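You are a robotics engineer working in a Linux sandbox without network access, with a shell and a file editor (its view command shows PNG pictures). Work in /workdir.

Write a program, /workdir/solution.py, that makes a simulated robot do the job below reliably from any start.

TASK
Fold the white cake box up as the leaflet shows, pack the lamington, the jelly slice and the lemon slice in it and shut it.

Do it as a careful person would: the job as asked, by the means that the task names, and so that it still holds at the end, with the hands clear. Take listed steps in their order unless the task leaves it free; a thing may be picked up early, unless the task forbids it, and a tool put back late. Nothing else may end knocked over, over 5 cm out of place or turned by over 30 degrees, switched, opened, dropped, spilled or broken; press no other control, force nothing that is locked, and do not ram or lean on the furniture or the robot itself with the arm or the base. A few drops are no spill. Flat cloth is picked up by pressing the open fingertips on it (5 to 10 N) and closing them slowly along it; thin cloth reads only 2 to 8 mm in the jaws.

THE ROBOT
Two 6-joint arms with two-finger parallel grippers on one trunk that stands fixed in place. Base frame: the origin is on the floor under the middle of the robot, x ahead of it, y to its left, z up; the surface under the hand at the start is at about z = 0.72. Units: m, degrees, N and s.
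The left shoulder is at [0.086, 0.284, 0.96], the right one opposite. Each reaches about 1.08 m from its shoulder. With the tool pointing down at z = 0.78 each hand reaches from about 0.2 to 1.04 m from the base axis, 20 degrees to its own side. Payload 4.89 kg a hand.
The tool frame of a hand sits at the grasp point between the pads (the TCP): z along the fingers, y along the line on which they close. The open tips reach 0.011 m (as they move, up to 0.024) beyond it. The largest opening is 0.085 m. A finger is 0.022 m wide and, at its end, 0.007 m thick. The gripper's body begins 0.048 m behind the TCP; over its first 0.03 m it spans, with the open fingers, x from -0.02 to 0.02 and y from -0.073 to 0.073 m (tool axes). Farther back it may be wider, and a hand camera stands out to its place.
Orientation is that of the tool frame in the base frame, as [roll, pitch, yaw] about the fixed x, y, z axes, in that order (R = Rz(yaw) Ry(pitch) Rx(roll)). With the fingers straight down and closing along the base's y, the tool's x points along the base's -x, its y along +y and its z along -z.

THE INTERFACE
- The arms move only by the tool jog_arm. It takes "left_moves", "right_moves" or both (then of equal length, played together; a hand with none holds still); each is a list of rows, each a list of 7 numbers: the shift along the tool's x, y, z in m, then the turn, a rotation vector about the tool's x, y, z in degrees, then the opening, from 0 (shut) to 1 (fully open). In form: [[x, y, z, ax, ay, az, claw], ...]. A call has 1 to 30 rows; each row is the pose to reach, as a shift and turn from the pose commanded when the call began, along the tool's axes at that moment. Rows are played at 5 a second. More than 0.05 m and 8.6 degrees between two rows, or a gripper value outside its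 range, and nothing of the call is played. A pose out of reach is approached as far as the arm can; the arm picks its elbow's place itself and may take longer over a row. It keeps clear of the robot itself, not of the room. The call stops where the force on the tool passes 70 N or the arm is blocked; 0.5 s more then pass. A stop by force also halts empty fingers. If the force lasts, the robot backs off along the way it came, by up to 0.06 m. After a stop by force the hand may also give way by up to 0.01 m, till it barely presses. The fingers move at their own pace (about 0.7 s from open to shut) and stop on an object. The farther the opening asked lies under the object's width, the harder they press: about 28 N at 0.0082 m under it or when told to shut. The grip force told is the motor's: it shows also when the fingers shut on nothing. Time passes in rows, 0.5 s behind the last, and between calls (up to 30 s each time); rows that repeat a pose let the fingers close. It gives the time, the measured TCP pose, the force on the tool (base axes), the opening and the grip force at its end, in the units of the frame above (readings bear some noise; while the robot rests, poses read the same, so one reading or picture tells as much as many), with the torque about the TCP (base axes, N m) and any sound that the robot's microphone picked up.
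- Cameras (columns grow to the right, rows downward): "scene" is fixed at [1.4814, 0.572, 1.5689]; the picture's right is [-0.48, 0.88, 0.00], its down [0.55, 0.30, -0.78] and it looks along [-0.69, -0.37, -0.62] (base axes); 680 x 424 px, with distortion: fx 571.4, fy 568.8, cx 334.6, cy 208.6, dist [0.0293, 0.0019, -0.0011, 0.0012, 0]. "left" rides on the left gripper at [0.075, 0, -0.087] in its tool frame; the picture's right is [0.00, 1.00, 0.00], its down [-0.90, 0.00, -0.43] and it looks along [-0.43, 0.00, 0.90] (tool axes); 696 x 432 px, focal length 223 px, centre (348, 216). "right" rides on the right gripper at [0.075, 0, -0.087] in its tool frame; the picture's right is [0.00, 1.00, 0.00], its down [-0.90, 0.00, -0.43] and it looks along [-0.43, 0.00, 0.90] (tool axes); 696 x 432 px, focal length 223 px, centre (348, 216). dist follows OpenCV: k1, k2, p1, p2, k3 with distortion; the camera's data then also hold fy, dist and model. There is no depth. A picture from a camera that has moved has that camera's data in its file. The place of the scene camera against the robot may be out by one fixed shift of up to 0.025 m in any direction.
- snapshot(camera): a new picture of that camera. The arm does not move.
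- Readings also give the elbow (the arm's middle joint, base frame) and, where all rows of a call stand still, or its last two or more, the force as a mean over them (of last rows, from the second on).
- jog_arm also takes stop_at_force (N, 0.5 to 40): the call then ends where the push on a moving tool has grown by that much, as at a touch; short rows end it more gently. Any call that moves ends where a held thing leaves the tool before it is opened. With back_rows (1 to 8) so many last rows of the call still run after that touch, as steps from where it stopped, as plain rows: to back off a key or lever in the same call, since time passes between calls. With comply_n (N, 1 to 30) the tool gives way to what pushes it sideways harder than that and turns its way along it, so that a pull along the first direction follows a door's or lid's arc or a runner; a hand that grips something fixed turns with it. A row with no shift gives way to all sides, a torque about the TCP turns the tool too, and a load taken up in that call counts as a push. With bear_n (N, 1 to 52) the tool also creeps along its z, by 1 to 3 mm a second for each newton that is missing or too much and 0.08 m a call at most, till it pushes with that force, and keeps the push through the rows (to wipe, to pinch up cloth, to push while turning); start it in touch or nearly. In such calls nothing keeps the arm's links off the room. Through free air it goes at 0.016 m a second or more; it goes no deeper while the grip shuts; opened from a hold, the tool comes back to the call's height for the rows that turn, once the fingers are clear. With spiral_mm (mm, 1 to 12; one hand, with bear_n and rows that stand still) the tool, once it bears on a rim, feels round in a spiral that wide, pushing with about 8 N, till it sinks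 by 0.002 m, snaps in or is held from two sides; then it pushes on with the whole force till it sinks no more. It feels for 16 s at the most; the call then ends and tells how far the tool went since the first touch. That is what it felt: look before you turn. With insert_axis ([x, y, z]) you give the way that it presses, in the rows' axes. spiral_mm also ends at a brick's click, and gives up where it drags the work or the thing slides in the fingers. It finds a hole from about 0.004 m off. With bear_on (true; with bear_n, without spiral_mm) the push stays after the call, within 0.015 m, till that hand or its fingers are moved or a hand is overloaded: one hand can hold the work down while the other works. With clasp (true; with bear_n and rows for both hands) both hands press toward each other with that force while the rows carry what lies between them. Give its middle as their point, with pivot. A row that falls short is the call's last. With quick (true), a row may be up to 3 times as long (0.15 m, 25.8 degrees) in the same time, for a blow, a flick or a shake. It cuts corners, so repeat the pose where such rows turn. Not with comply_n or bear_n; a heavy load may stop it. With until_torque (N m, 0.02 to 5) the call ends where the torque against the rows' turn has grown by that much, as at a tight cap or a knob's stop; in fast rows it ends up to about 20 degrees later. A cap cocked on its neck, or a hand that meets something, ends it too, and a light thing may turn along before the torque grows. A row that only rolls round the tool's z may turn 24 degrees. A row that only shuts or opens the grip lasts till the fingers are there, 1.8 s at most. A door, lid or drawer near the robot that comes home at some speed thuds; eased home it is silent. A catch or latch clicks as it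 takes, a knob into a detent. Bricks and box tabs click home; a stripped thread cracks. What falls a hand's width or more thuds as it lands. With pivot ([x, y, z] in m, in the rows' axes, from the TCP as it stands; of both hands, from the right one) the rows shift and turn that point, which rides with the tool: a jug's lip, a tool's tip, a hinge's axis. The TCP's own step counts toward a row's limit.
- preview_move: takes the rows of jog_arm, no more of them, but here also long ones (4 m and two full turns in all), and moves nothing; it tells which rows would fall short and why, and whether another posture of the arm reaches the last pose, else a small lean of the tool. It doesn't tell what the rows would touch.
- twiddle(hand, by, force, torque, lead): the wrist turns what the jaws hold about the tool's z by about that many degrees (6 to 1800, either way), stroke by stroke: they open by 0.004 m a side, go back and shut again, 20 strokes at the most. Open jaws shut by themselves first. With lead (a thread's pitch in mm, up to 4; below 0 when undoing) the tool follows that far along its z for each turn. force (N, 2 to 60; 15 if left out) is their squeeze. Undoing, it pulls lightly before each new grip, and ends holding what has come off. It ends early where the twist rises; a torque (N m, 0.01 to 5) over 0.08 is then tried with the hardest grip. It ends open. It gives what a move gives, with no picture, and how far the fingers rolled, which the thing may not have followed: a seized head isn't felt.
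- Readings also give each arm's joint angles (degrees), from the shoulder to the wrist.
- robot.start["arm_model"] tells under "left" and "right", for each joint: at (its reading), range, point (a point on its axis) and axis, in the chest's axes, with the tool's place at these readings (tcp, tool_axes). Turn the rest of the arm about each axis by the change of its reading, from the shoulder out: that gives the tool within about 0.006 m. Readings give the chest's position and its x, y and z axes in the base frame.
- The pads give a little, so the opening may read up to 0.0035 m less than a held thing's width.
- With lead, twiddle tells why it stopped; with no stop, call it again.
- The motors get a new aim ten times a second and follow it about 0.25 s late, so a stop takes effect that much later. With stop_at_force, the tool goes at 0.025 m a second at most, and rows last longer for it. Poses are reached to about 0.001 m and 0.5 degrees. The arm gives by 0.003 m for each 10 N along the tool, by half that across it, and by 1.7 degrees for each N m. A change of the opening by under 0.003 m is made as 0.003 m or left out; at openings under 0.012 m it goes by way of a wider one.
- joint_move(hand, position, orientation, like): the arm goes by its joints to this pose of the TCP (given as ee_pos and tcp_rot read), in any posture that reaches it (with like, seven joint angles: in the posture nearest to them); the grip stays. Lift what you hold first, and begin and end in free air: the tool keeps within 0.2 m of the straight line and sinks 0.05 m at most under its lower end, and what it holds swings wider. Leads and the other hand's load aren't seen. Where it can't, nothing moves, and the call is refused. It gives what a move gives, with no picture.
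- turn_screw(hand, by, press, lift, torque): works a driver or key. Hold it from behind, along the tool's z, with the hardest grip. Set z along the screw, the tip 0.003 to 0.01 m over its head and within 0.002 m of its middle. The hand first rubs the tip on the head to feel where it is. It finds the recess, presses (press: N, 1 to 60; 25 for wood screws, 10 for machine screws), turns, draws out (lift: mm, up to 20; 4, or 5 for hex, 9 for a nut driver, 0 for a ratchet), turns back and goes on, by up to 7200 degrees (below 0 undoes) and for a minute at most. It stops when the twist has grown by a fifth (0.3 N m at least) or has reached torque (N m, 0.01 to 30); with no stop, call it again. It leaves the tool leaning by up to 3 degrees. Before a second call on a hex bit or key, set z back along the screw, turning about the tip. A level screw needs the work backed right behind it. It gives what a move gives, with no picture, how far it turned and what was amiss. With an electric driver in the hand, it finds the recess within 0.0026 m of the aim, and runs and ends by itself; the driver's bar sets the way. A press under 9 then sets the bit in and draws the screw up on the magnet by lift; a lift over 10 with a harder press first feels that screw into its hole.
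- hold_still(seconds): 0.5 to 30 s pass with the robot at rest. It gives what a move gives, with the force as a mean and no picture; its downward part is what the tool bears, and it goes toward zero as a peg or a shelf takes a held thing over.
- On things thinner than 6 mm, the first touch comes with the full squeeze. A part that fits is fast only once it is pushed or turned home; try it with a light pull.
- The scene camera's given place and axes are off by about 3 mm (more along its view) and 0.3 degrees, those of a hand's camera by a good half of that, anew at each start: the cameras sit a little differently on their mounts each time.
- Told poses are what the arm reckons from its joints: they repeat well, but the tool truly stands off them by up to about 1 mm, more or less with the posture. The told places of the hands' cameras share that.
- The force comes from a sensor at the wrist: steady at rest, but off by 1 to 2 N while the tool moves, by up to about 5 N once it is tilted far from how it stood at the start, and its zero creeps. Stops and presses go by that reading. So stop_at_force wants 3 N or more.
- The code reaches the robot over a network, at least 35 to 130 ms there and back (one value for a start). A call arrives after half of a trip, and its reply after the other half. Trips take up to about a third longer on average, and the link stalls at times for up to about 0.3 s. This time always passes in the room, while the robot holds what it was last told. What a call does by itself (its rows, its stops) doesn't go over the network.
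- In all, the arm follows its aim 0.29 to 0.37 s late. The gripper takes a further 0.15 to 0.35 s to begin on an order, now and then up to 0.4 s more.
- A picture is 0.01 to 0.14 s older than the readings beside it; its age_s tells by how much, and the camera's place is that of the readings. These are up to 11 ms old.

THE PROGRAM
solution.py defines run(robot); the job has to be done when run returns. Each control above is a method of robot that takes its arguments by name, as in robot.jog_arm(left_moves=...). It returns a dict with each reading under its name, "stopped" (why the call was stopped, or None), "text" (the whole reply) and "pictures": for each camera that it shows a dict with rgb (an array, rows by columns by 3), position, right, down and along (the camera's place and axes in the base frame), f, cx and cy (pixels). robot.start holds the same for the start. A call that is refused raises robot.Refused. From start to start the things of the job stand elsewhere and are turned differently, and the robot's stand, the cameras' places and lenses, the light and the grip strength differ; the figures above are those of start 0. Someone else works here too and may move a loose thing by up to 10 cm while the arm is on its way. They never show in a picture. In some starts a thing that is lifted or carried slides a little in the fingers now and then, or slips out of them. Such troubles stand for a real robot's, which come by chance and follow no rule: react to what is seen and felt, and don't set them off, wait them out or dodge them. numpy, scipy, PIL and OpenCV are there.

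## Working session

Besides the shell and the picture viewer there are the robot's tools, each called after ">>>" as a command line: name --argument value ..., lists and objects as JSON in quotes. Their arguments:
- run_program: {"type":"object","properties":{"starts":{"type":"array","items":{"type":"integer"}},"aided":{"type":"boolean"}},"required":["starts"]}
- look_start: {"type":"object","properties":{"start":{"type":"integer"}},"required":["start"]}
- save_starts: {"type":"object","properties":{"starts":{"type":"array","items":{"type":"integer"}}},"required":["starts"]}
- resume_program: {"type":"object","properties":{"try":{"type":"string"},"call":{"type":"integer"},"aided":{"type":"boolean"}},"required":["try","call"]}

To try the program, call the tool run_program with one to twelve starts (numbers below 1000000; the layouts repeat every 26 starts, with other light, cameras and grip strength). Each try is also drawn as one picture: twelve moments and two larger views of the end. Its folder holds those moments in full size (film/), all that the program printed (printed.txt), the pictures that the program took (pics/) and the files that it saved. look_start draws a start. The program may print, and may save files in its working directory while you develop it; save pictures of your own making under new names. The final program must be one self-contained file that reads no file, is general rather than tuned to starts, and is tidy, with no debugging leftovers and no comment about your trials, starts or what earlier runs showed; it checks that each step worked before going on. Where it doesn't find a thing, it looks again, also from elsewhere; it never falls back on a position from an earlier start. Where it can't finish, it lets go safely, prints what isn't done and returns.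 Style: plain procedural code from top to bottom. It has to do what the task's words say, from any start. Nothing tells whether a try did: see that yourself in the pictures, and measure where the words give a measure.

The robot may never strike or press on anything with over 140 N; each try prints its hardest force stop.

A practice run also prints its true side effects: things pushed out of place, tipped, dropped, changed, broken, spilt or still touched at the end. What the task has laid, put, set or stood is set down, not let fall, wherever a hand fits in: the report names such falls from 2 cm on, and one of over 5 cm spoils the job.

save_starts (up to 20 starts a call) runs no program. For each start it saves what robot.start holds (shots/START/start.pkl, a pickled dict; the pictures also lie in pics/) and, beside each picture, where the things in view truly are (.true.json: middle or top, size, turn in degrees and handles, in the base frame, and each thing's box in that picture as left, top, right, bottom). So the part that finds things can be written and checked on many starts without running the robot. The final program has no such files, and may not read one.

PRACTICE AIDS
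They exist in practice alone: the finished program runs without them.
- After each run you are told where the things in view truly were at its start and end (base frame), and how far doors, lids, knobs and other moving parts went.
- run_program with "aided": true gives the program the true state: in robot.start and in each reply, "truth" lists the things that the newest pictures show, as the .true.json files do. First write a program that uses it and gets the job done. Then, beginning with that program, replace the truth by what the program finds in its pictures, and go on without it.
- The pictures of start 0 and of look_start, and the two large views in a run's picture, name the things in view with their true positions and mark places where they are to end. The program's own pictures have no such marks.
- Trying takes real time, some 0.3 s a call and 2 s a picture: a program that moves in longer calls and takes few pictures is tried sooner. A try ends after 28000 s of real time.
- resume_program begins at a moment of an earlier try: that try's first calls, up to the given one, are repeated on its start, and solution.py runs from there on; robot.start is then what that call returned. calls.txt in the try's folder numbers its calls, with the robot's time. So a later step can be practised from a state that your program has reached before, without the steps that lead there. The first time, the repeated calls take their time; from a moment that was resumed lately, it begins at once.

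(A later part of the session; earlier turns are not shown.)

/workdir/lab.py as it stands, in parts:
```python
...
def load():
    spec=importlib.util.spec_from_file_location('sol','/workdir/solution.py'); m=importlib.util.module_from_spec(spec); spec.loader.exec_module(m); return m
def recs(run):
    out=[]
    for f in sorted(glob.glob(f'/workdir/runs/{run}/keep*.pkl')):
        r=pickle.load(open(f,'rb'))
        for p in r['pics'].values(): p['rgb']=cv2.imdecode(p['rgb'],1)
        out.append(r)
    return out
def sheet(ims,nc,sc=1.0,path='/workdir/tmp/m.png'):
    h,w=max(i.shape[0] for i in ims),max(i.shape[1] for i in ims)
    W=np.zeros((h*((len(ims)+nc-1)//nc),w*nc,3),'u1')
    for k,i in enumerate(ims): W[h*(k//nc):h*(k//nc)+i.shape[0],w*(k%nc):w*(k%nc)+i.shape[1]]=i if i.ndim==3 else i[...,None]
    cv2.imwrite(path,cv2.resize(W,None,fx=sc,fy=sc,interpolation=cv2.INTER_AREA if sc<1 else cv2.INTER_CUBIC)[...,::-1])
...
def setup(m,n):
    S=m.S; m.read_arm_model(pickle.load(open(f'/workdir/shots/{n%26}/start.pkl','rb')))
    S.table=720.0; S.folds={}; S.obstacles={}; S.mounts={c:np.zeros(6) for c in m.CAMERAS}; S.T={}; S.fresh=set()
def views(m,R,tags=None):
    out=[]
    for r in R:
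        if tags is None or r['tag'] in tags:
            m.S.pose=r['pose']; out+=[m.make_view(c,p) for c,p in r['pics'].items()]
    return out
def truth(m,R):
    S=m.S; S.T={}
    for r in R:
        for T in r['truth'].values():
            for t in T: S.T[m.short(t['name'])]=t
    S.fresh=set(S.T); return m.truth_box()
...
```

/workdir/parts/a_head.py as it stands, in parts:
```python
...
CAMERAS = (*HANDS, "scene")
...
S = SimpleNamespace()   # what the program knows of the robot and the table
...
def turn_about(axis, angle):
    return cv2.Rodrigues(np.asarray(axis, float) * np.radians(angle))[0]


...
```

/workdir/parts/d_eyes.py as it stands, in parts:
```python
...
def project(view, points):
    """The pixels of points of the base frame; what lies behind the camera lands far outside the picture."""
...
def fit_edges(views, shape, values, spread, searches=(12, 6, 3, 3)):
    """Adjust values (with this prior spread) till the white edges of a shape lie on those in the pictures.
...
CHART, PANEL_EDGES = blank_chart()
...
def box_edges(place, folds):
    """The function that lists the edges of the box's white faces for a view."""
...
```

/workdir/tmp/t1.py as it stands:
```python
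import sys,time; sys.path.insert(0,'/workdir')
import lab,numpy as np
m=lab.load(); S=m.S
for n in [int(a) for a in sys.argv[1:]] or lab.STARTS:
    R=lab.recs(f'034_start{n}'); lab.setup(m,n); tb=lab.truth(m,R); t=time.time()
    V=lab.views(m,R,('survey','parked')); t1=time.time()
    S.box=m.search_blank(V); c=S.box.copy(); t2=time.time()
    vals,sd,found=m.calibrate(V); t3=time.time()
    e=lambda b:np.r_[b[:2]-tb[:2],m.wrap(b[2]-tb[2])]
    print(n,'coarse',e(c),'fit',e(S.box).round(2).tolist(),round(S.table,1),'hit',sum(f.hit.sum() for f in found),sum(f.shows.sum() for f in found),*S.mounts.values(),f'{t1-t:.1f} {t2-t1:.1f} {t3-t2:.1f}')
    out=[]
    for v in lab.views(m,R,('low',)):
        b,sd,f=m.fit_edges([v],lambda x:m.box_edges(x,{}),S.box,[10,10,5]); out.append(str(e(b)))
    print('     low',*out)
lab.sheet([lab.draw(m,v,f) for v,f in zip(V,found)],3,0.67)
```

```bash
cd /workdir && cat parts/e_fold.py parts/f_lid.py
```

```text
# ---------------------------------------------------------------- one hand holds, the other works

def presses(spots):
    """Ways to press on one of these spots (cost, x, y) of the card: the cost, and the pose with its way out."""
    leans = [(0, way) for way in range(0, 180, 45)] + [(lean, way) for lean in (12, 22, 32) for way in range(0, 360, 45)]
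    rows = np.array([(cost + 0.15 * lean, x, y, CARD + 0.2 * lean, way + flip, *(lean * heading(way)))
                     for cost, x, y in spots for lean, way in leans for flip in (0, 180)])
    poses = pose_at(rows[:, 1:4], rows[:, 4], rows[:, 5:])
    return rows[:, 0], np.stack([poses, raised(poses, 90)], 1)


def usable_holds(hand, holds, card):
    """The holds that this hand has room for, the best first, with the spheres of its arm."""
    costs, poses = holds
    arm = arm_spheres(hand, poses.reshape(-1, 7))
    room = np.minimum(room_clearance(arm), clearance(arm, card) + 10).reshape(len(poses), -1).min(1).clip(max=25)
    order = [k for k in np.argsort(costs - room) if room[k] > 3]
    return costs[order], room[order], poses[order, 0], arm.centres[::poses.shape[1]][order]


def gaps(arm, others):
    """The room between an arm in all of its poses and each of many standing arms."""
    middle = others.mean((0, 1))
    a, b = (arm.centres - middle).reshape(-1, 3).astype(np.float32), (others - middle).reshape(-1, 3).astype(np.float32)
    distance = np.sqrt(np.maximum((a * a).sum(1)[:, None] + (b * b).sum(1) - 2 * a @ b.T, 0))
    nearest = (distance - np.tile(arm.radii, len(arm.centres)).astype(np.float32)[:, None]).min(0)
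    return (nearest.reshape(len(others), -1) - arm.radii).min(1)


def choose_hands(job, enough=np.inf):
    """Share out a job (ways to work, holds, card to keep off) for the most room, or just enough; None if there is none."""
    ways, holds, card = job
    best = None
    for worker in HANDS:
        usable = None
        for cost, style, path in ways:
            poses = filled([raised(path[0], S.over), *path], 40, 30)
            arm = arm_spheres(worker, poses[np.linspace(0, len(poses) - 1, min(len(poses), 16)).astype(int)])
            own_room = min(path_clearance(arm).min(), 25)
            if own_room <= 0 or own_room < enough < np.inf:
                continue
            costs, rooms, poses, spheres = usable = usable or usable_holds(other(worker), holds, card)
            for k in range(0, len(costs), 16):
                part = slice(k, k + 16)
                room = np.minimum(rooms[part], own_room)
                if best and (room - costs[part]).max() - cost <= best.score and enough == np.inf:
                    continue
                room = np.minimum(room, gaps(arm, spheres[part]))
                score = np.where(room > 0, room - (costs[part] + cost if enough == np.inf else 0), -np.inf)
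                if score.max() > (best.score if best else -np.inf):
                    best = SimpleNamespace(score=score.max(), worker=worker, holder=other(worker), style=style,
                                           start=path[0], hold=poses[part][score.argmax()])
                if best and best.score >= enough:
                    return best
    return best


def press(hand, pose, push):
    """From just over the card, come down on it at this pose and keep bearing on it."""
    stroke(hand, [pose + [0, 0, 5, 0, 0, 0, 0]])
    if not stroke(hand, [pose - [0, 0, 6, 0, 0, 0, 0]], step=2.0, stop_at_force=4):
        raise Failed("the holding hand found no card")
    down = tool_axes(S.pose[hand]).T @ -UP
    play({hand: [S.pose[hand]] * 4}, bear_n=push, bear_on=True, insert_axis=down.tolist())
    S.holding = hand


def let_go():
    """Lift the holding hand off the card."""
    if S.holding:
        hand, S.holding = S.holding, None
        stroke(hand, [S.pose[hand] + [0, 0, rise, 0, 0, 0, 0] for rise in (10, 16, 30)], step=8.0)
        S.pose[hand] = measured_pose(hand)


def set_up(name, push):
    """Bring the hands to the job on a panel, with one of them holding the box down; give the other and its style."""
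    choice = choose_hands(JOBS[name](name))
    if choice is None:
        raise Failed("the hands have no room at the box")
    note(name, "choice", round(choice.score), choice.worker, choice.style, "hold", to_box(choice.hold[:3]).round(), (choice.hold[3] - S.box[2]).round(), choice.hold[4:6].round())
    travel({choice.holder: choice.hold + [0, 0, 20, 0, 0, 0, 0], choice.worker: raised(choice.start, S.over)})
    press(choice.holder, choice.hold, push)
    find_box()
    return choice.worker, choice.style


def dwell(seconds):
    S.last = S.robot.hold_still(seconds=seconds)
    trace()


# ---------------------------------------------------------------- raising a flat panel

JAW = 85.0          # the widest opening
FINGER = 12.0       # thickness of a finger with the block behind its pad

# Card springs back by about two fifths, so each crease is bent well past the angle that it is to keep.
# For each panel: its width, the angle to bend it to, the seconds to keep it there, and where to hold the blank.
FLAT = {"flap": (FLAP, 122, 3, [(0, -185, 0), (2, -200, 0), (1, -185, 25), (1, -185, -25), (3, -150, 0)])}
for sy in SIDE:
    FLAT[f"{SIDE[sy]} side"] = (WALL, 152, 5, [(0, 0, -sy * 45), (2, 0, -sy * 30), (3, 30, -sy * 45), (3, -30, -sy * 45)])
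    FLAT[f"{SIDE[sy]} wing"] = (WING, 158, 5, [(0, -225, -sy * 40), (2, -225, -sy * 25), (1, -195, -sy * 40), (1, -255, -sy * 40)])


def pad_poses(name, skew, along=0.0):
    """A maker of poses for work across the crease of a panel, with the fingers closing across it.

    It takes the distance out from the crease and the height of the lower edge of the outer finger's pad,
    the gap between the pads, and the outward lean of the wrist.
    """
    _, crease, outward, _ = PANELS[name]

    def pad(distance, height, gap=66.0, lean=3.5):
        point = np.array([*crease, height]) + distance * heading(outward) + along * heading(outward + 90)
        return pose_at(point, outward + skew, lean * heading(outward), gap / JAW, (0, gap / 2 * sind(skew)))
    return pad


def lift_edge(hand, name, width, skew, squeeze=15.0, clear=6.0):
    """Press the pad on the edge of a flat panel, lift it by friction till its crease takes a set, and get under it."""
    pad, out = pad_poses(name, skew), heading(PANELS[name][2])
    for _ in range(3):
        glide([{hand: pad(width + clear, 9)}])
        if not stroke(hand, [pad(width + clear, -5)], step=2.0, stop_at_force=3):
            raise Failed("no table under the lifting hand")
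        low = fingertip(hand, (0, 33 * sind(skew)))[2] - 0.4
        rest = force(hand) @ out
        reach = width - squeeze / 2.8
        for _ in range(3):
            stroke(hand, [pad(reach, low)] * 2, step=2.5)
            missing = squeeze - (force(hand) @ out - rest)
            note("  edge", low, reach - width, fingertip(hand, (0, 33 * sind(skew))), force(hand))
            if abs(missing) < 3.0:
                break
            reach -= np.clip(missing / 2.6, -3, 4)
        stroke(hand, [pad(reach * cosd(a), low + (width + reach) / 2 * sind(a)) for a in np.linspace(0, 40, 7)])
        held = force(hand) @ out - rest > 3.0
        note("  lifted", held, force(hand), truth_folds())
        stroke(hand, [pad(width + 1, width * 0.62), pad(width + 8, width * 0.45), pad(width + 8, 9)], step=8.0)
        if held:
            return
    raise Failed(f"the edge of the {name} slipped off the pad")


def bend_paths(name, skew, lean):
    """The ways of a pad that takes a panel at its lifted edge and pushes it over, and comes away again."""
    width, angle = FLAT[name][:2]
    pad, below = pad_poses(name, skew), width * 0.2
    path = [pad(width + 6, 1.8)]
    for a in (14, 25, 37, 50, 63, 76):
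        tilt = np.interp(a, [30, 80], [3.5, lean])
        height = max(1.8, CARD / 2 * (1 - cosd(a)) + width * sind(a) - below)
        on_edge = width * cosd(a) + CARD / 2 * sind(a) - below * np.tan(np.radians(tilt)) - 1.0
        on_face = (height - CARD / 2) / np.tan(np.radians(a)) + CARD / 2 / sind(a)
        path.append(pad(max(on_edge, on_face), height, np.interp(a, [35, 80], [66, 32]), tilt))
    radius = width - below
    path += [pad(radius * cosd(a) + CARD / 2 * sind(a), CARD / 2 * (1 - cosd(a)) + radius * sind(a), 32, lean)
             for a in np.linspace(90, angle, 7)]
    return path, [*path[:6:-1], pad(25, width - 8, 60, lean), pad(28, width + 25, 60, lean)]


def flat_job(name):
    ways = [(0.1 * abs(lean - 12), (skew, lean), sum(bend_paths(name, skew, lean), []))
            for lean in (12, 4, 20) for skew in (90, -90)]
    return ways, presses(FLAT[name][3]), standing_card({name: 90}, {name: FLAT[name][1]})


def fold_flat_panel(name):
    """Raise a panel that lies on the table and keep it bent well past upright, so that it stays standing."""
    width, angle, seconds, _ = FLAT[name]
    hand, (skew, lean) = set_up(name, 35)
    lift_edge(hand, name, width, skew)
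    over, away = bend_paths(name, skew, lean)
    stroke(hand, over)
    dwell(seconds)
    note("  pushed", force(hand), truth_folds())
    stroke(hand, away, step=12.0)
    let_go()
    set_folds({name: 0.62 * (angle - 15)})


# ---------------------------------------------------------------- the ears

EARS = {f"{SIDE[sy]} {END[sx]} ear": (sx, sy) for sx in END for sy in SIDE}


def ear_paths(name, yaw, lean):
    """The fingertip's way round the crease of an ear, from outside till the ear is bent far in, and its way out."""
    sx, sy = EARS[name]
    stand = S.folds[f"{SIDE[sy]} side"]
    centre = np.array([sx * EAR_X, sy * (HALF_Y + 12 / np.tan(np.radians(stand))), 13.0])
    path = []
    for a in np.linspace(S.folds.get(name, 0.0) - 18, 157, 13):
        along, ahead = np.array([sx * cosd(a), -sy * sind(a), 0]), np.array([-sx * sind(a), -sy * cosd(a), 0])
        skew = bearing(ahead) - yaw
        tip = centre + 42 * along - (CARD / 2 + 11 * abs(cosd(skew)) + FINGER * abs(sind(skew))) * ahead
        if not path:
            path.append(pose_at(tip - 18 * ahead, yaw, -lean * ahead))
        path.append(pose_at(tip, yaw, -lean * ahead))
    return path, [*path[-2:-9:-1], raised(path[-8], 110)]


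def ear_job(name):
    sx, sy = EARS[name]
    ways = [(cost + yaw % 90 / 30, (yaw, lean), sum(ear_paths(name, yaw, lean), []))
            for cost, lean in ((0, 12), (4, 4)) for yaw in range(0, 360, 45)]
    spots = [(0, -sx * x, -sy * y) for x, y in ((30, 30), (40, 0), (0, 35), (45, 40), (-20, 45), (50, -30))]
    return ways, presses(spots), standing_card({name: 90})


def fold_ear(name):
    hand, style = set_up(name, 25)
    inward, away = ear_paths(name, *style)
    glide([{hand: inward[0]}])
    stroke(hand, inward, step=7.0)
    dwell(3)
    note("  ear", force(hand), truth_folds())
    stroke(hand, away, step=10.0)
    let_go()
    set_folds({name: 88})


# ---------------------------------------------------------------- the front wall

def on_inner_wall(wall, top, inner, radius):
    """A point of the inner wall's outer face at these folds, as distance from the front crease and height."""
    folds = {"front wall": wall, "wall top": top, "inner wall": inner}
    x, _, z = on_panel("inner wall", (HALF_X + WALL + TOP + radius, 0), folds, 0)
    return np.array([x - HALF_X, z])


def roll_paths(skew):
    """The ways of the fingers that crease the front wall's top, raise the wall, turn the inner wall down and pinch it home."""
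    pad = pad_poses("front wall", skew)
    crease = [pad(WALL + TOP + INNER + 6, 1.8)]
    crease += [pad(*on_inner_wall(*folds, INNER) - [2, 8.5]) for folds in
               ((0, 8, 6), (6, 13, 9), (12, 21, 12), (17, 32, 13), (18, 45, 14), (15, 60, 14))]
    crease += [pad(*on_inner_wall(*folds, radius)) for *folds, radius in
               ((9, 78, 14, 42), (3, 98, 14, 41), (0, 118, 14, 39), (0, 138, 14, 37), (0, 150, 14, 37))]
    rise = [pad(WALL + 11, 1.8, 72)]
    rise += [pad(56 * cosd(a) + 2.5 * sind(a), max(1.8, 56 * sind(a) - 9), gap, lean) for a, gap, lean in
             ((14, 72, 3), (25, 72, 3), (37, 76, 5), (50, 80, 12), (62, 82, 22), (75, 82, 33), (86, 82, 42))]
    rise += [pad(5, 47, 54, 42)]
    down = []
    for fold, lean in ((-35, 39), (-20, 29), (-5, 18), (15, 6), (30, 0), (45, 0)):
        distance, height = on_inner_wall(90, 90, fold, 37)
        down.append(pad(2, height - (2 - distance) * np.tan(np.radians(lean)), (2 - distance) / cosd(lean), lean))
    pinch = [pad(2 + min(0, gap - 10) / 2, height, gap, 0) for height, gap in
             ((20, 40), (13, 36), (9, 31), (7, 27), (7, 22), (7.5, 18), (8, 14), (8.5, 10), (9, 6), (10, 0))]
    return crease, rise, down, pinch


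def roll_job(name):
    ways = [(0, skew, sum(roll_paths(skew), [])) for skew in (90, -90)]
    return ways, presses([(0, -50, 0), (2, -35, 0), (1, -45, 20), (1, -45, -20), (2, -40, 40), (2, -40, -40)]), standing_card()


def roll_front_wall(name):
    """Raise the front wall and roll the inner wall down over the ears, till its tabs click into the floor."""
    def show(tag):
        note(tag, fingertip(hand, (0, S.last[hand + "_width"] * 500 * sind(skew))), force(hand), round(S.last[hand + "_width"] * 1000), truth_folds())

    hand, skew = set_up(name, 35)
    pad = pad_poses("front wall", skew)
    lift_edge(hand, "inner wall", INNER, skew)
    crease = roll_paths(skew)[0]
    stroke(hand, crease)
    dwell(3)
    show("  crease")
    stroke(hand, [*crease[:6:-1], pad(WALL + 30, 35), pad(WALL + 25, 12)], step=12.0)
    show("  creased")
    set_folds({"wall top": 84, "inner wall": 5})
    find_box()
    lift_edge(hand, "front wall", WALL + 4, skew, squeeze=13.0, clear=12.0)
    _, rise, down, pinch = roll_paths(skew)
    for part in (rise[:-1], rise[-1:] * 3, down, pinch[:5], pinch[5:] + pinch[-1:] * 2):
        stroke(hand, part, step=4.0)
        show("  roll")
    stroke(hand, [pad(-3, 5, 0, 0)] * 2)
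    show("  pinch")
    stroke(hand, [pad(11.6, 17, 30, 0)] * 3)
    stroke(hand, [pad(11.6, 75, 30, 0)], step=10.0)
    let_go()
    set_folds({"front wall": 90, "wall top": 85, "inner wall": 95, "left side": 90, "right side": 90, "left front ear": 90, "right front ear": 90})


# ---------------------------------------------------------------- the lid

NOSE_X = -HALF_X - WALL - LID


def flap_grip(wall, lid, flap, yaw, gap=0.0, depth=18.0):
    """The pose that has the flap between the pads at these folds, with their ends this far from its crease."""
    point = on_panel("flap", (NOSE_X - depth, 0), {"back wall": wall, "lid": lid, "flap": flap})
    taut = np.array([-cosd(wall), 0, sind(wall)])
    return pose_at(point + taut, yaw, (wall + lid + flap - 90, 0, 0), gap / JAW)


def raising_paths(yaw):
    """The ways of the fingers onto the flap, up with it, and back to let it go."""
    flap = S.folds["flap"]
    onto = [flap_grip(0, 0, flap, yaw, 28, 60), flap_grip(0, 0, flap, yaw, 28)]
    up = [flap_grip(wall, lid, flap - unbent, yaw) for wall, lid, unbent in
          ((0, 0, 0), (8, 2, 0), (18, 2, 0), (28, 2, 0), (38, 2, 0), (48, 2, 0), (58, 2, 4), (68, 2, 8), (79, 2, 13), (90, 3, 18))]
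    return onto, up, [flap_grip(48, 2, flap, yaw, 40), flap_grip(48, 2, flap, yaw, 40, 60)]


def raising_job(name):
    ways = [(0, yaw, sum(raising_paths(yaw), [])) for yaw in (90, -90)]
    return ways, presses([(0, 30, 0), (0, 30, 30), (0, 30, -30), (1, 10, 0)]), standing_card({name: 45}, {name: 90, "lid": 8})


def raise_back_wall(name):
    """Take the flap and draw the lid and the back wall upright, so that the wall's crease is made."""
    hand, yaw = set_up(name, 25)
    onto, up, off = raising_paths(yaw)
    glide([{hand: onto[0]}])
    stroke(hand, onto[1:], step=10.0)
    stroke(hand, up[:1] * 4)
    stroke(hand, up[1:], step=12.0)
    note("  raise", force(hand), S.last[hand + "_width"] * 1000, truth_folds())
    dwell(4)
    stroke(hand, up[-2:4:-1], step=15.0)
    stroke(hand, off[:1] * 3)
    stroke(hand, off[1:], step=12.0)
    let_go()
    set_folds({name: 36})


def on_lid(wall, lid, back=0.0):
    """The lid's outer face, this far back from its nose, as distance out from the back crease and height."""
    x, _, z = on_panel("lid", (NOSE_X + back, 0), {"back wall": wall, "lid": lid}, 0)
    return np.array([-HALF_X - x, z])


def shutting_paths(skew, along):
    """The ways of the fingers that push the lid over, tuck its flap in, and bring it down."""
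    pad = pad_poses("back wall", skew, along)
    rest = S.folds["back wall"]
    over = [pad(*on_lid(rest, 0) + [30, -14], 80, 10)]
    over += [pad(*on_lid(wall, lid) - [2.5, 14], 80, 10) for wall, lid in zip(np.linspace(rest, 90, 7), (0, 1, 2, 2, 3, 4, 5))]
    over += [pad(*on_lid(90, lid, 30), 80, lean) for lid, lean in ((6, 10), (15, 8), (25, 8), (35, 8), (46, 10), (57, 12))]
    tuck = [pad(*on_lid(90, 58, 30), 52, 12)]
    for lid, flap in ((60, 72), (63, 86), (66, 100), (70, 110), (73, 114), (77.5, 110)):
        rear = on_lid(90, lid, 30)
        x, _, z = on_panel("flap", (NOSE_X - 22, 0), {"back wall": 90, "lid": lid, "flap": flap}, 0)
        span = rear - [-HALF_X - x, z]
        tuck.append(pad(*rear, np.linalg.norm(span), -bearing(span)))
    down = [pad(*on_lid(90, lid, 29), gap, lean) for lid, gap, lean in
            ((78.5, 38, -22), (80, 46, -12), (83, 56, -2), (88, 66, 4), (91, 66, 6))]
    return over, tuck, down


def shutting_job(name):
    """The lid is worked near its middle, while the other hand presses on the front wall's top near a corner."""
    ways = [(0.3 * abs(along), (skew, along), sum(shutting_paths(skew, along), []))
            for along in (0, 12, -12, 24, -24) for skew in (90, -90)]
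    rows = np.array([(0.1 * lean, HALF_X + 6.5, sy * 62, WALL + CARD + 7 * sind(lean), yaw, ahead, sy * lean, 0)
                     for sy in SIDE for yaw in (0, 180) for lean in (30, 37, 44) for ahead in (0, 8)])
    poses = pose_at(rows[:, 1:4], rows[:, 4], rows[:, 5:])
    card = standing_card(*({"back wall": 90, "lid": lid} for lid in range(0, 70, 10)), only=("lid", "flap", "left wing", "right wing"))
    return ways, (rows[:, 0], np.stack([poses, poses + [0, 0, 30, 0, 0, 0, 0]], 1)), card


def shut_lid(name):
    """Bring the lid over with its wings inside the sides, tuck the flap in behind the front wall and press it home."""
    hand, style = set_up(name, 30)
    over, tuck, down = shutting_paths(*style)
    glide([{hand: over[0]}])
    stroke(hand, over[1:], step=10.0)
    note("  over", force(hand), truth_folds())
    stroke(hand, tuck[:1] * 2)
    stroke(hand, tuck[1:])
    note("  tuck", force(hand), truth_folds())
    stroke(hand, down)
    dwell(4)
    note("  down", force(hand), truth_folds())
    stroke(hand, [raised(down[-1], 150)], step=10.0)
    let_go()
    set_folds({"back wall": 90, "lid": 90, "flap": 88})


# ---------------------------------------------------------------- the leaflet's steps

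# Each step: the panel that it moves, its planner, its worker, and how the creases stand after it.
STEPS = [
    *((f"{side} side", flat_job, fold_flat_panel, {f"{side} side": 84}) for side in SIDE.values()),
    *((ear, ear_job, fold_ear, {ear: 88}) for ear in EARS),
    ("inner wall", roll_job, roll_front_wall, {"front wall": 90, "wall top": 85, "inner wall": 95, "left side": 90, "right side": 90}),
    *((f"{side} wing", flat_job, fold_flat_panel, {f"{side} wing": 91}) for side in SIDE.values()),
    ("flap", flat_job, fold_flat_panel, {"flap": 66}),
    ("back wall", raising_job, raise_back_wall, {"back wall": 36}),
    ("lid", shutting_job, shut_lid, {"back wall": 90, "lid": 90, "flap": 88}),
]
JOBS = {name: job for name, job, _, _ in STEPS}
```

```bash
cd /workdir && cat parts/dev.py parts/dev_truth.py exp.py mk.sh fake.py; cut -c1-300 parts/dev_model.py; cat tmp/feas.py
```

```text
# ---------------------------------------------------------------- dev only
import pickle, time
np.set_printoptions(precision=1, suppress=True, linewidth=200)
def note(*a):
    print(f"{S.last['time_s']:.0f}", *[round(x,1) if isinstance(x,float) else x for x in a])
def short(n):
    n=n.replace('white cake box','').strip().replace('lid wing','wing').replace('lid flap','flap') or 'box'
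    return n.replace('left','@').replace('right','left').replace('@','right')
def trace(r=None):
    r=r or S.last
    for t in r.get('truth',[]): S.T[short(t['name'])]=dict(t,time=r.get('time_s'))
    S.fresh={short(t['name']) for t in r.get('truth',[])}
    extra=[l[:160] for l in r['text'].split('\n') if not l.startswith(('left_','right_','chest','time_s','left joints','right joints','truth','stops so far')) and 'as much as was asked' not in l]
    if extra and 'left_ee_pos' in r: print('   >>',extra)
def truth_folds():
    ab=lambda k:''.join(w[0] for w in k.split()).upper() if ' ' in k else k
    b=truth_box(); d=to_box([b[0],b[1],0])
    return f"box({d[0]:.1f},{d[1]:.1f},{b[2]-S.box[2]:.1f}){'' if 'box' in S.fresh else '?'} "+' '.join(f"{ab(k)}={v['now']:.0f}{'' if k in S.fresh else '?'}" for k,v in sorted(S.T.items()) if 'now' in v and abs(v['now'])>1.5 and ab(k) not in getattr(S,'mute',()))
def snap(c,name=None):
    r=S.robot.snapshot(camera=c); trace(r)
    if name: pickle.dump(r,open(name+'.pkl','wb'))
    return r['pictures'][c]
def truth_box():
    b=S.T['box']; c=1000*np.array(b['centre'][:2]); yaw=b['yaw']-90
    P,Q=[[0,0]],[c]
    for n in PANELS:
        if n in S.fresh and n in S.T and PANELS[n][0]=='floor':
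            P.append(PANELS[n][1]); Q.append(1000*np.array(S.T[n]['pivot'][:2]))
    P,Q=np.array(P,float),np.array(Q)
    f=lambda v:np.r_[(P@turn_about(UP,v[2])[:2,:2].T+v[:2]-Q).ravel(),(v[2]-yaw)*1.0]
    return optimize.least_squares(f,[*c,yaw]).x
def truth_leaflet():
    t=S.T.get('cake box leaflet')
    S.obstacles={}
    if not t: return
    n=heading(t['yaw']-90); u=np.cross(UP,n); c=1000*np.array([*t['centre'][:2],0.72])
    S.obstacles['leaflet']=cKDTree([c+u*a+n*(96-134*s)+UP*265*s for a in np.linspace(-210,210,29) for s in np.linspace(0,1,21)])
    if 'lamington' in S.T and 'lemon slice' in S.T:
        a,b=(1000*np.array(S.T[k]['centre']) for k in ('lamington','lemon slice')); c=(a+b)/2; c[2]=720; u=heading(bearing(a-b)); v=np.cross(UP,u)
        S.obstacles['board']=cKDTree([c+u*i+v*j+UP*10 for i in np.linspace(-120,120,25) for j in np.linspace(-50,50,11)]+[c+u*i+v*j+UP*36 for i in np.linspace(-95,95,20) for j in np.linspace(-35,35,8)])
def keep(tag,cams):
    """dev: save pictures with everything needed offline"""
    S.kept=getattr(S,'kept',0)+1
    rec=dict(tag=tag,last={k:v for k,v in S.last.items() if k not in('pictures','truth')},pose={h:S.pose[h].copy() for h in HANDS},folds=dict(S.folds),box=np.array(getattr(S,'box',[0,0,0])),pics={},truth={})
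    for c in cams:
        r=S.robot.snapshot(camera=c); trace(r); p=dict(r['pictures'][c]); p['rgb']=cv2.imencode('.png',p['rgb'])[1]; rec['pics'][c]=p; rec['truth'][c]=r.get('truth',[])
    pickle.dump(rec,open(f'keep{S.kept:03d}.pkl','wb'))
def find_box():
    S.box=truth_box()
def begin(robot):
    S.robot,S.last,S.T,S.table,S.holding,S.folds=robot,robot.start,{},720.0,None,{}
    if 'arm_model' in robot.start: read_arm_model(robot.start)
    else: read_arm_model(DEV_START)
    if 'left_ee_pos' not in S.last: S.last=robot.hold_still(seconds=0.5)
    S.pose={h:np.array([0,0,0,0,0,0,0.0 if S.last[h+'_width']<0.003 else min(1,S.last[h+'_width']/0.085)]) for h in HANDS}
    S.pose={h:measured_pose(h) for h in HANDS}
    trace(robot.start); snap('scene'); find_box(); 
    if 'arm_model' not in robot.start: S.T.setdefault('cake box leaflet',dict(centre=[0.645,-0.236,0.853],yaw=-174))
    truth_leaflet()
    set_folds({k:v['now'] for k,v in S.T.items() if 'now' in v})
def viewpoint(hand,target,yaw,height):
    best=None
    for back in (0,60,120,180,240):
      for lean in (0,12,24,36):
        u=heading(bearing(S.arm[hand].base-target))
        pose=np.array([*(target[:2]+u[:2]*back),S.table+height,yaw,*(lean*u[:2]),0.0]); pose[:3]+=heading(yaw)*-10
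        if room_clearance(arm_spheres(hand,pose)).min()>30 and mutual_clearance(arm_spheres(hand,pose),arm_spheres(other(hand),S.pose[other(hand)])).min()>30: return pose
def run(robot):
    begin(robot)
    glide([{h:np.r_[raised(S.pose[h],340)[:6],0] for h in HANDS}])
    for k,(x,y,yaw,lean) in enumerate(((450,260,180,0),(620,260,90,0),(620,260,270,0),(760,230,180,-15))):
        goal={h:np.array([x,s*y,S.table+340,s*yaw,lean,0,0.0]) for h,s in zip(HANDS,(1,-1))}
        glide([goal]); keep('survey',['left','right']+(['scene'] if k in(0,) else []))
    truth_leaflet()
    if 'leaflet' not in S.obstacles: S.obstacles['leaflet']=cKDTree([(x,y,z) for x in (1030,1100) for y in range(-600,400,20) for z in range(720,990,20)])
    travel({h:parked(h) for h in HANDS}); keep('parked',['scene'])
    for h in HANDS:
        for yaw in (90,180,270):
            p=viewpoint(h,to_base([-60,0,0]),yaw,170)
            if p is not None: travel({h:p}); keep('low',[h])
        if h=='left':
            c=1000*np.array(S.T['jelly slice']['centre'])
            for yaw in (90,180,270):
                p=viewpoint(h,c,yaw,150)
                if p is not None: travel({h:p}); keep('cakes',[h])
        travel({h:parked(h)})
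cd /workdir; cat parts/a_head.py parts/b_arm.py parts/c_box.py $(ls parts/d_*.py) parts/e_fold.py $(ls parts/f_*.py 2>/dev/null) parts/dev.py parts/dev_model.py parts/dev_truth.py exp.py > solution.py; python3 -m py_compile solution.py; date
# dry run of solution.py against a perfect kinematic robot (no contacts)
import pickle,json,sys,time,numpy as np,importlib.util
from scipy.spatial.transform import Rotation as R
class Robot:
    Refused=Exception
    def __init__(s,n):
        s.start=pickle.load(open(f'shots/{n}/start.pkl','rb')); T={}
        for c in ('scene','left','right'):
            for t in json.load(open(f'shots/{n}/pics/000_{c}.true.json'))['things']: T[t['name']]=t
        s.start['truth']=list(T.values()); s.r=dict(s.start); s.r['text']='time_s'; s.calls=0
    def jog_arm(s,**k):
        s.calls+=1
        for h in ('left','right'):
            if h+'_moves' in k:
                rows=np.array(k[h+'_moves']); assert len(rows)<=30
                d=np.diff(np.vstack([np.zeros(7),rows]),axis=0); assert np.linalg.norm(d[:,:3],axis=1).max()<0.05,d
                q=R.from_rotvec(np.vstack([np.zeros(3),rows[:,3:6]]),degrees=True); assert np.degrees((q[:-1].inv()*q[1:]).magnitude()).max()<8.6
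                A=R.from_euler('xyz',s.r[h+'_tcp_rot'],degrees=True); row=rows[-1].copy()
                if 'stop_at_force' in k: row[:3]*=0.6
                s.r[h+'_ee_pos']=list(np.array(s.r[h+'_ee_pos'])+A.apply(row[:3])); s.r[h+'_tcp_rot']=list((A*R.from_rotvec(row[3:6],degrees=True)).as_euler('xyz',degrees=True)); s.r[h+'_width']=row[6]*0.085
        s.r['time_s']+=0.5+0.2*len(rows); s.r['stopped']='touch' if 'stop_at_force' in k else None
        return dict(s.r)
    def snapshot(s,camera): return dict(s.r,pictures=s.start['pictures'])
    def hold_still(s,seconds): s.r['time_s']+=seconds; return dict(s.r)
def load():
    spec=importlib.util.spec_from_file_location('sol','solution.py'); m=importlib.util.module_from_spec(spec); spec.loader.exec_module(m)
    m.lift_edge=lambda hand,name,width,skew,**k: m.glide([{hand:m.pad_poses(name,skew)(width+8,9)}])
    m.truth_folds=lambda:''
    return m
if __name__=='__main__':
    m=load()
    for n in sys.argv[1:]:
        t=time.time(); r=Robot(n); m.run(r); print('start',n,'calls',r.calls,'sim',r.r['time_s'],'cpu',time.time()-t)
DEV_START={'arm_model': {'left': {'at': [-10.88, 9.58, 0.0, 105.31, 114.91, 90.0, -10.9], 'range': [[-170.0, 170.0], [-95.0, 112.0], [0.0, 0.0], [2.0, 164.0], [-66.0, 273.0], [-170.0, 170.0], [-175.0, 175.0]], 'point': [[0.06, 0.42, 0.0], [0.0861, 0.2845, 0.0], [0.0861, 0.2845, 0.0], [0.1308, 0.4265
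import sys; sys.path.insert(0,'.')
import fake, numpy as np, time
from multiprocessing import Pool
m=fake.load(); S=m.S
def scores(enough=15):
    S.folds={}; m.set_folds({}); out=[]
    for name,job,_,after in m.STEPS:
        c=m.choose_hands(job(name),enough); out.append('  - ' if c is None else f"{c.worker[0]}{c.score:3.0f}"); m.set_folds(after)
    return out
def one(n):
    r=fake.Robot(n); m.begin(r); t=time.time(); o=scores()
    return f"{n:2d} {str(S.box.round()):20s} {' '.join(o)} {time.time()-t:.1f}s"
if __name__=='__main__':
    print(' '*24,' '.join(f"{''.join(w[0] for w in s[0].split()):4s}" for s in m.STEPS))
    for l in Pool(4).map(one,[i for i in range(26) if i!=17]): print(l)
```

```bash
cd /workdir && sh mk.sh; python3 tmp/t1.py 0 
```

```text
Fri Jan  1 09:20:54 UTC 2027
0 coarse [5.  0.6 1.3] fit [0.27, -0.32, -0.07] 723.8 hit 1153 1192 [-1.1 -0.2 -2.6 -0.  -0.  -0.2] [ 1.  -0.3 -1.4  0.1 -0.2  0.1] [ -7.1 -10.4  15.4   0.    0.2  -0.2] 0.2 4.9 0.7
     low [ 0.5 -0.1  0.2] [ 0.  -2.7 -0.4] [-0.7  0.   0.3] [-0.3  1.7 -0.2] [-2.4 -0.1 -0.3] [-0.6 -0.9 -0.2]
```

```bash
cd /workdir && cat > tmp/t2.py <<'EOF'
import sys,time; sys.path.insert(0,'/workdir')
import lab,numpy as np,cv2
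m=lab.load(); S=m.S
n=int(sys.argv[1]); R=lab.recs(f'034_start{n}'); lab.setup(m,n); tb=lab.truth(m,R)
V=lab.views(m,R,('low',)); S.box=tb
ims=[]
for v in V[:2]:
    e=m.box_edges(tb,{}); p,o,s=e(v,True); px=m.project(v,p)
    im=cv2.resize(v.rgb.astype('u1'),None,fx=2,fy=2,interpolation=cv2.INTER_CUBIC)
    for q in px[s]: cv2.circle(im,tuple((((q+0.5)*2-0.5)*16).round().astype(int)),16,(255,0,0),-1,shift=4)
    ims.append(im[:640])
lab.sheet(ims,1)
EOF
python3 tmp/t2.py 0
```

```text
(no output)
```

View /workdir/tmp/m.png

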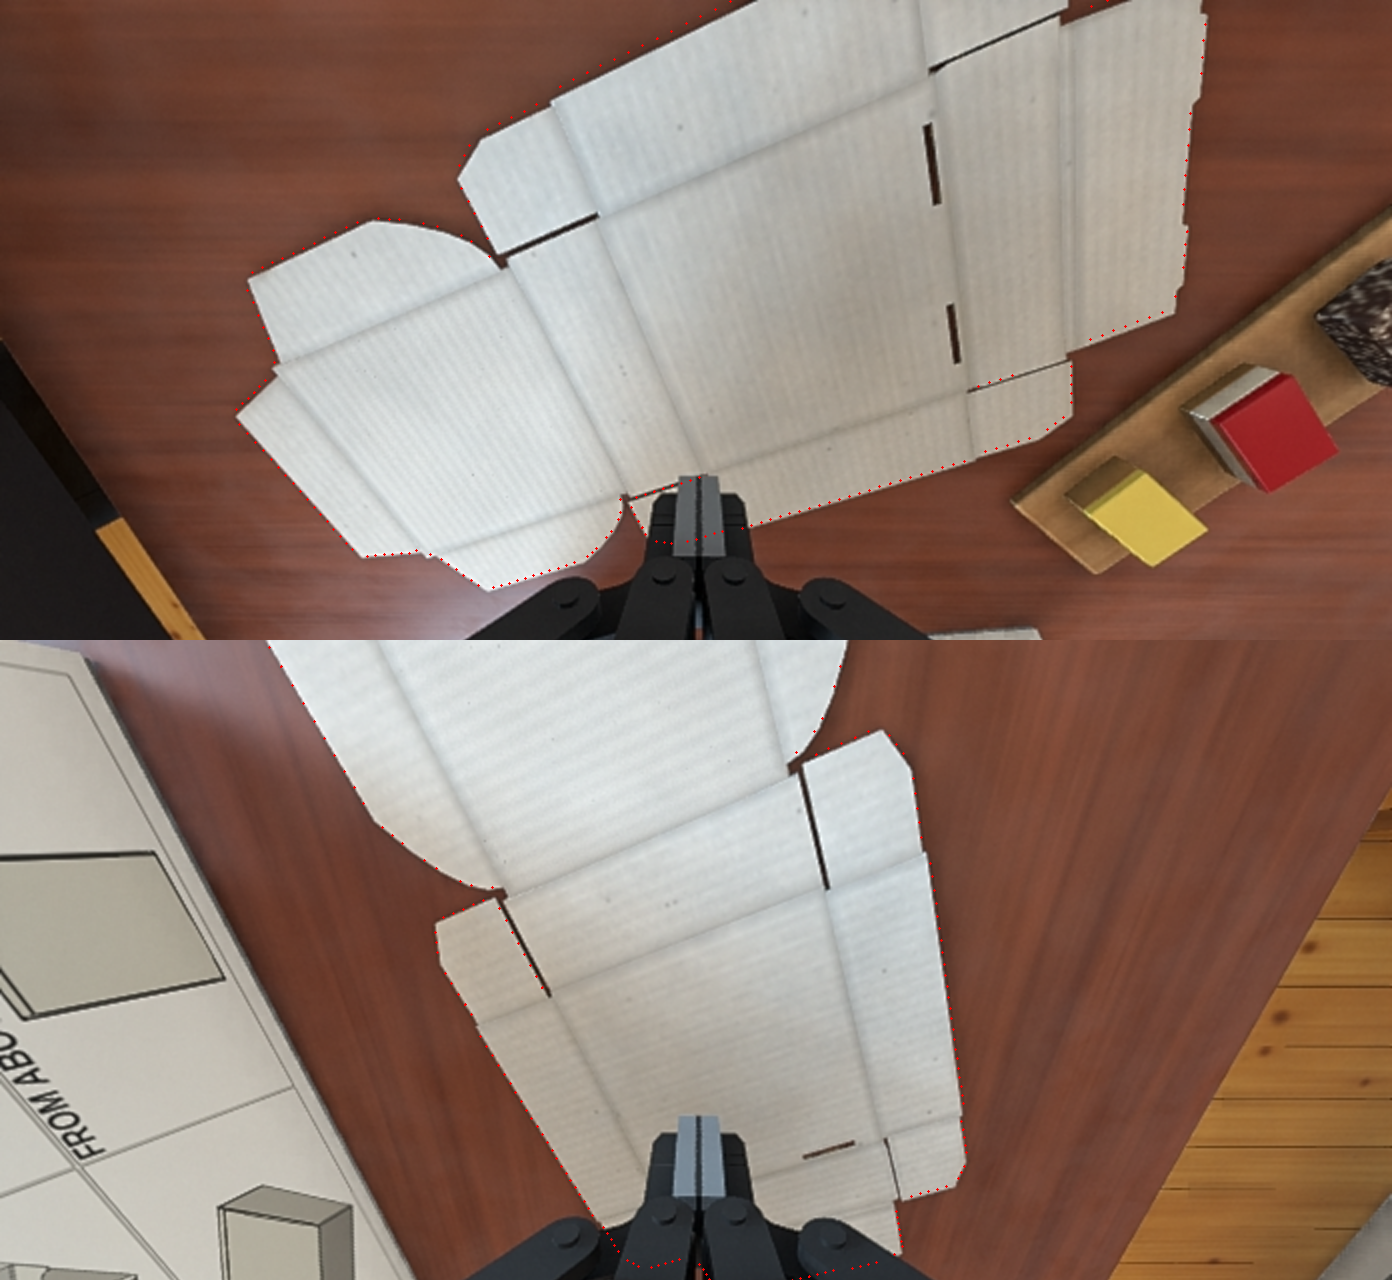

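```bash
cd /workdir && cat > tmp/t3.py <<'EOF'
import sys,time; sys.path.insert(0,'/workdir')
import lab,numpy as np,cv2,pickle
from scipy import optimize
m=lab.load(); S=m.S
RES=[]
for n in lab.STARTS:
    R=lab.recs(f'034_start{n}'); lab.setup(m,n); tb=lab.truth(m,R); S.box=tb.copy()
    V=lab.views(m,R,('survey','parked','low'))
    def shape(v):
        S.mounts=dict(zip(m.CAMERAS,v.reshape(3,6))); return m.box_edges(tb,{})
    vals,sd,found=m.fit_edges(V,shape,np.zeros(18),[2,2,2,0.2,0.2,0.2]*2+[15,15,15,.3,.3,.3],(16,10,6,3,3,3))
    print(n,*[np.round(S.mounts[c],2).tolist() for c in m.CAMERAS[:2]])
    print('    mean',*[f"{v.camera[0]}{np.mean(f.offsets[f.hit]):.2f}/{np.std(f.offsets[f.hit]):.2f}" for v,f in zip(V,found) if f.hit.sum()>10])
    for v,f in zip(V,found):
        if v.camera!='scene':
            p,o,s=m.box_edges(tb,{})(v,True); rows=np.concatenate([r for r,_ in m.PANEL_EDGES.values()])
            step=((m.project(v,p+rows[:,2]@m.turn_about(m.UP,tb[2]).T)-m.project(v,p))*f.normals).sum(1)
            RES.append((np.where(f.hit,f.offsets,np.nan),step,f.pixels,f.normals))
pickle.dump(RES,open('tmp/res.pkl','wb'))
EOF
python3 tmp/t3.py
```

```text
0 [-0.34, -1.66, -0.56, -0.06, -0.07, -0.14] [0.23, 0.21, 2.41, 0.2, -0.06, -0.07]
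    mean l0.34/0.38 r0.31/0.50 s0.02/0.18 l0.07/0.46 r0.98/0.14 l0.25/0.32 r1.05/0.43 l0.47/0.60 r0.61/0.48 s0.02/0.18 l-0.23/0.52 l-0.39/0.69 l0.03/0.65 r0.12/0.60 r-0.02/0.60 r0.03/0.67
1 [0.42, 0.17, 5.22, 0.06, -0.26, 0.11] [-0.51, 1.41, 0.68, -0.07, -0.16, 0.01]
    mean l0.35/0.46 r0.36/0.46 s-0.04/0.20 l0.12/0.28 r0.61/0.37 l0.26/0.41 r0.80/0.22 l0.62/0.47 r0.37/0.33 s-0.04/0.20 l0.13/0.69 l-0.30/0.77 l-0.14/0.59 r0.14/0.61 r-0.11/0.60 r0.12/0.70
3 [0.96, 0.19, 4.58, 0.31, -0.01, 0.1] [1.14, -0.76, 0.7, -0.11, -0.07, 0.24]
    mean l0.67/0.47 r0.34/0.51 s-0.00/0.16 l0.55/0.27 r0.64/0.20 l0.55/0.50 r0.90/0.55 l0.74/0.51 r0.60/0.49 s0.00/0.16 l-0.07/0.75 l0.03/0.40 l0.04/0.58 r0.18/0.53 r0.20/0.56 r0.11/0.54
4 [0.88, -1.52, -1.65, -0.09, -0.06, -0.07] [-0.83, -0.66, -2.38, 0.07, 0.13, -0.01]
    mean l0.64/0.29 r0.42/0.39 s0.02/0.14 l0.20/0.47 l0.19/0.49 r0.90/0.35 l0.49/0.27 r0.27/0.51 s0.02/0.15 l-0.38/0.55 l0.05/0.50 l-0.24/0.47 r-0.11/0.74 r0.24/0.46 r0.02/0.49
7 [-1.51, 3.36, 1.74, 0.13, 0.03, -0.12] [-0.24, 1.12, -0.47, -0.1, 0.1, 0.24]
    mean l0.54/0.62 r0.43/0.60 s-0.00/0.17 l0.20/0.64 l0.16/0.64 l0.17/0.39 r0.60/0.39 s-0.00/0.17 l-0.30/0.86 l-0.09/0.48 l0.05/0.79 r0.35/0.42 r0.16/0.48 r0.27/0.40
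8 [0.41, 0.87, 0.82, 0.02, 0.02, -0.01] [-0.37, 0.96, 2.22, -0.11, 0.37, 0.34]
    mean l0.67/0.50 r0.32/0.41 s0.01/0.19 l-0.08/0.77 r-0.01/0.92 l0.26/0.55 r0.63/0.08 l0.16/0.38 r0.92/0.30 s0.02/0.19 l-0.03/0.50 l0.12/0.55 l0.01/0.47 r0.02/0.31 r0.24/0.56 r0.50/0.97
9 [-1.75, -0.01, 0.64, -0.15, 0.11, -0.02] [1.85, -1.96, -1.42, -0.25, 0.07, -0.14]
    mean l0.37/0.41 r1.05/0.15 s0.02/0.19 l0.13/0.16 r0.09/0.57 r0.15/0.40 l0.29/0.46 r0.17/0.50 s0.00/0.20 l0.03/0.86 l0.01/0.43 l-0.23/0.54 r0.07/0.69 r0.08/0.70 r-0.17/0.56
11 [1.62, 1.3, -2.05, 0.06, -0.0, 0.01] [-1.24, -1.31, 1.28, 0.18, 0.09, -0.11]
    mean l0.24/0.30 r0.72/0.27 s-0.01/0.18 r0.13/0.32 r0.29/0.48 l0.47/0.33 r0.24/0.39 s0.02/0.17 l0.09/0.47 l0.10/0.43 l0.08/0.58 r-0.43/0.60 r-0.16/0.45 r-0.38/0.62
13 [2.01, 0.52, 4.27, -0.19, -0.21, -0.09] [-0.36, 1.8, 4.32, 0.07, 0.01, 0.13]
    mean l0.54/0.53 r0.81/0.42 s0.02/0.20 r0.14/0.55 r0.16/0.45 l0.63/0.31 r0.14/0.31 s0.02/0.20 l-0.10/0.62 l0.07/0.47 l-0.64/0.77 r0.01/0.45 r-0.08/0.46 r0.02/0.44
15 [-0.13, 1.32, -0.44, -0.05, 0.1, -0.25] [0.94, 1.59, 2.14, 0.09, 0.05, 0.49]
    mean l0.33/0.30 r0.93/0.36 s-0.00/0.18 r-0.08/0.85 r0.07/0.55 l0.36/0.46 r0.33/0.34 s-0.00/0.19 l-0.13/0.81 l0.01/0.40 l-0.18/0.67 r-0.02/0.80 r-0.03/0.45 r0.15/0.87
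21 [1.56, -1.52, 2.21, 0.02, -0.19, -0.11] [-1.27, 0.75, -1.76, -0.09, -0.21, 0.07]
    mean l0.49/0.44 r0.48/0.35 s0.02/0.22 r0.18/0.64 r0.12/0.69 l0.21/0.57 r0.44/0.30 s0.02/0.23 l0.06/1.03 l0.19/0.44 l-0.14/0.62 r-0.23/0.79 r-0.02/0.43 r-0.10/0.94
22 [-1.93, -1.01, -2.25, 0.09, 0.27, -0.01] [-0.08, -1.45, 2.81, -0.14, -0.16, 0.09]
    mean l0.30/0.43 r0.38/0.51 s-0.03/0.21 l0.65/0.36 r0.45/0.33 l0.68/0.69 r0.94/0.29 l0.52/0.36 r0.60/0.68 s-0.03/0.21 l0.44/0.52 l0.01/0.30 l-0.04/0.76 r-0.02/0.62 r-0.03/0.53 r0.20/0.64
```

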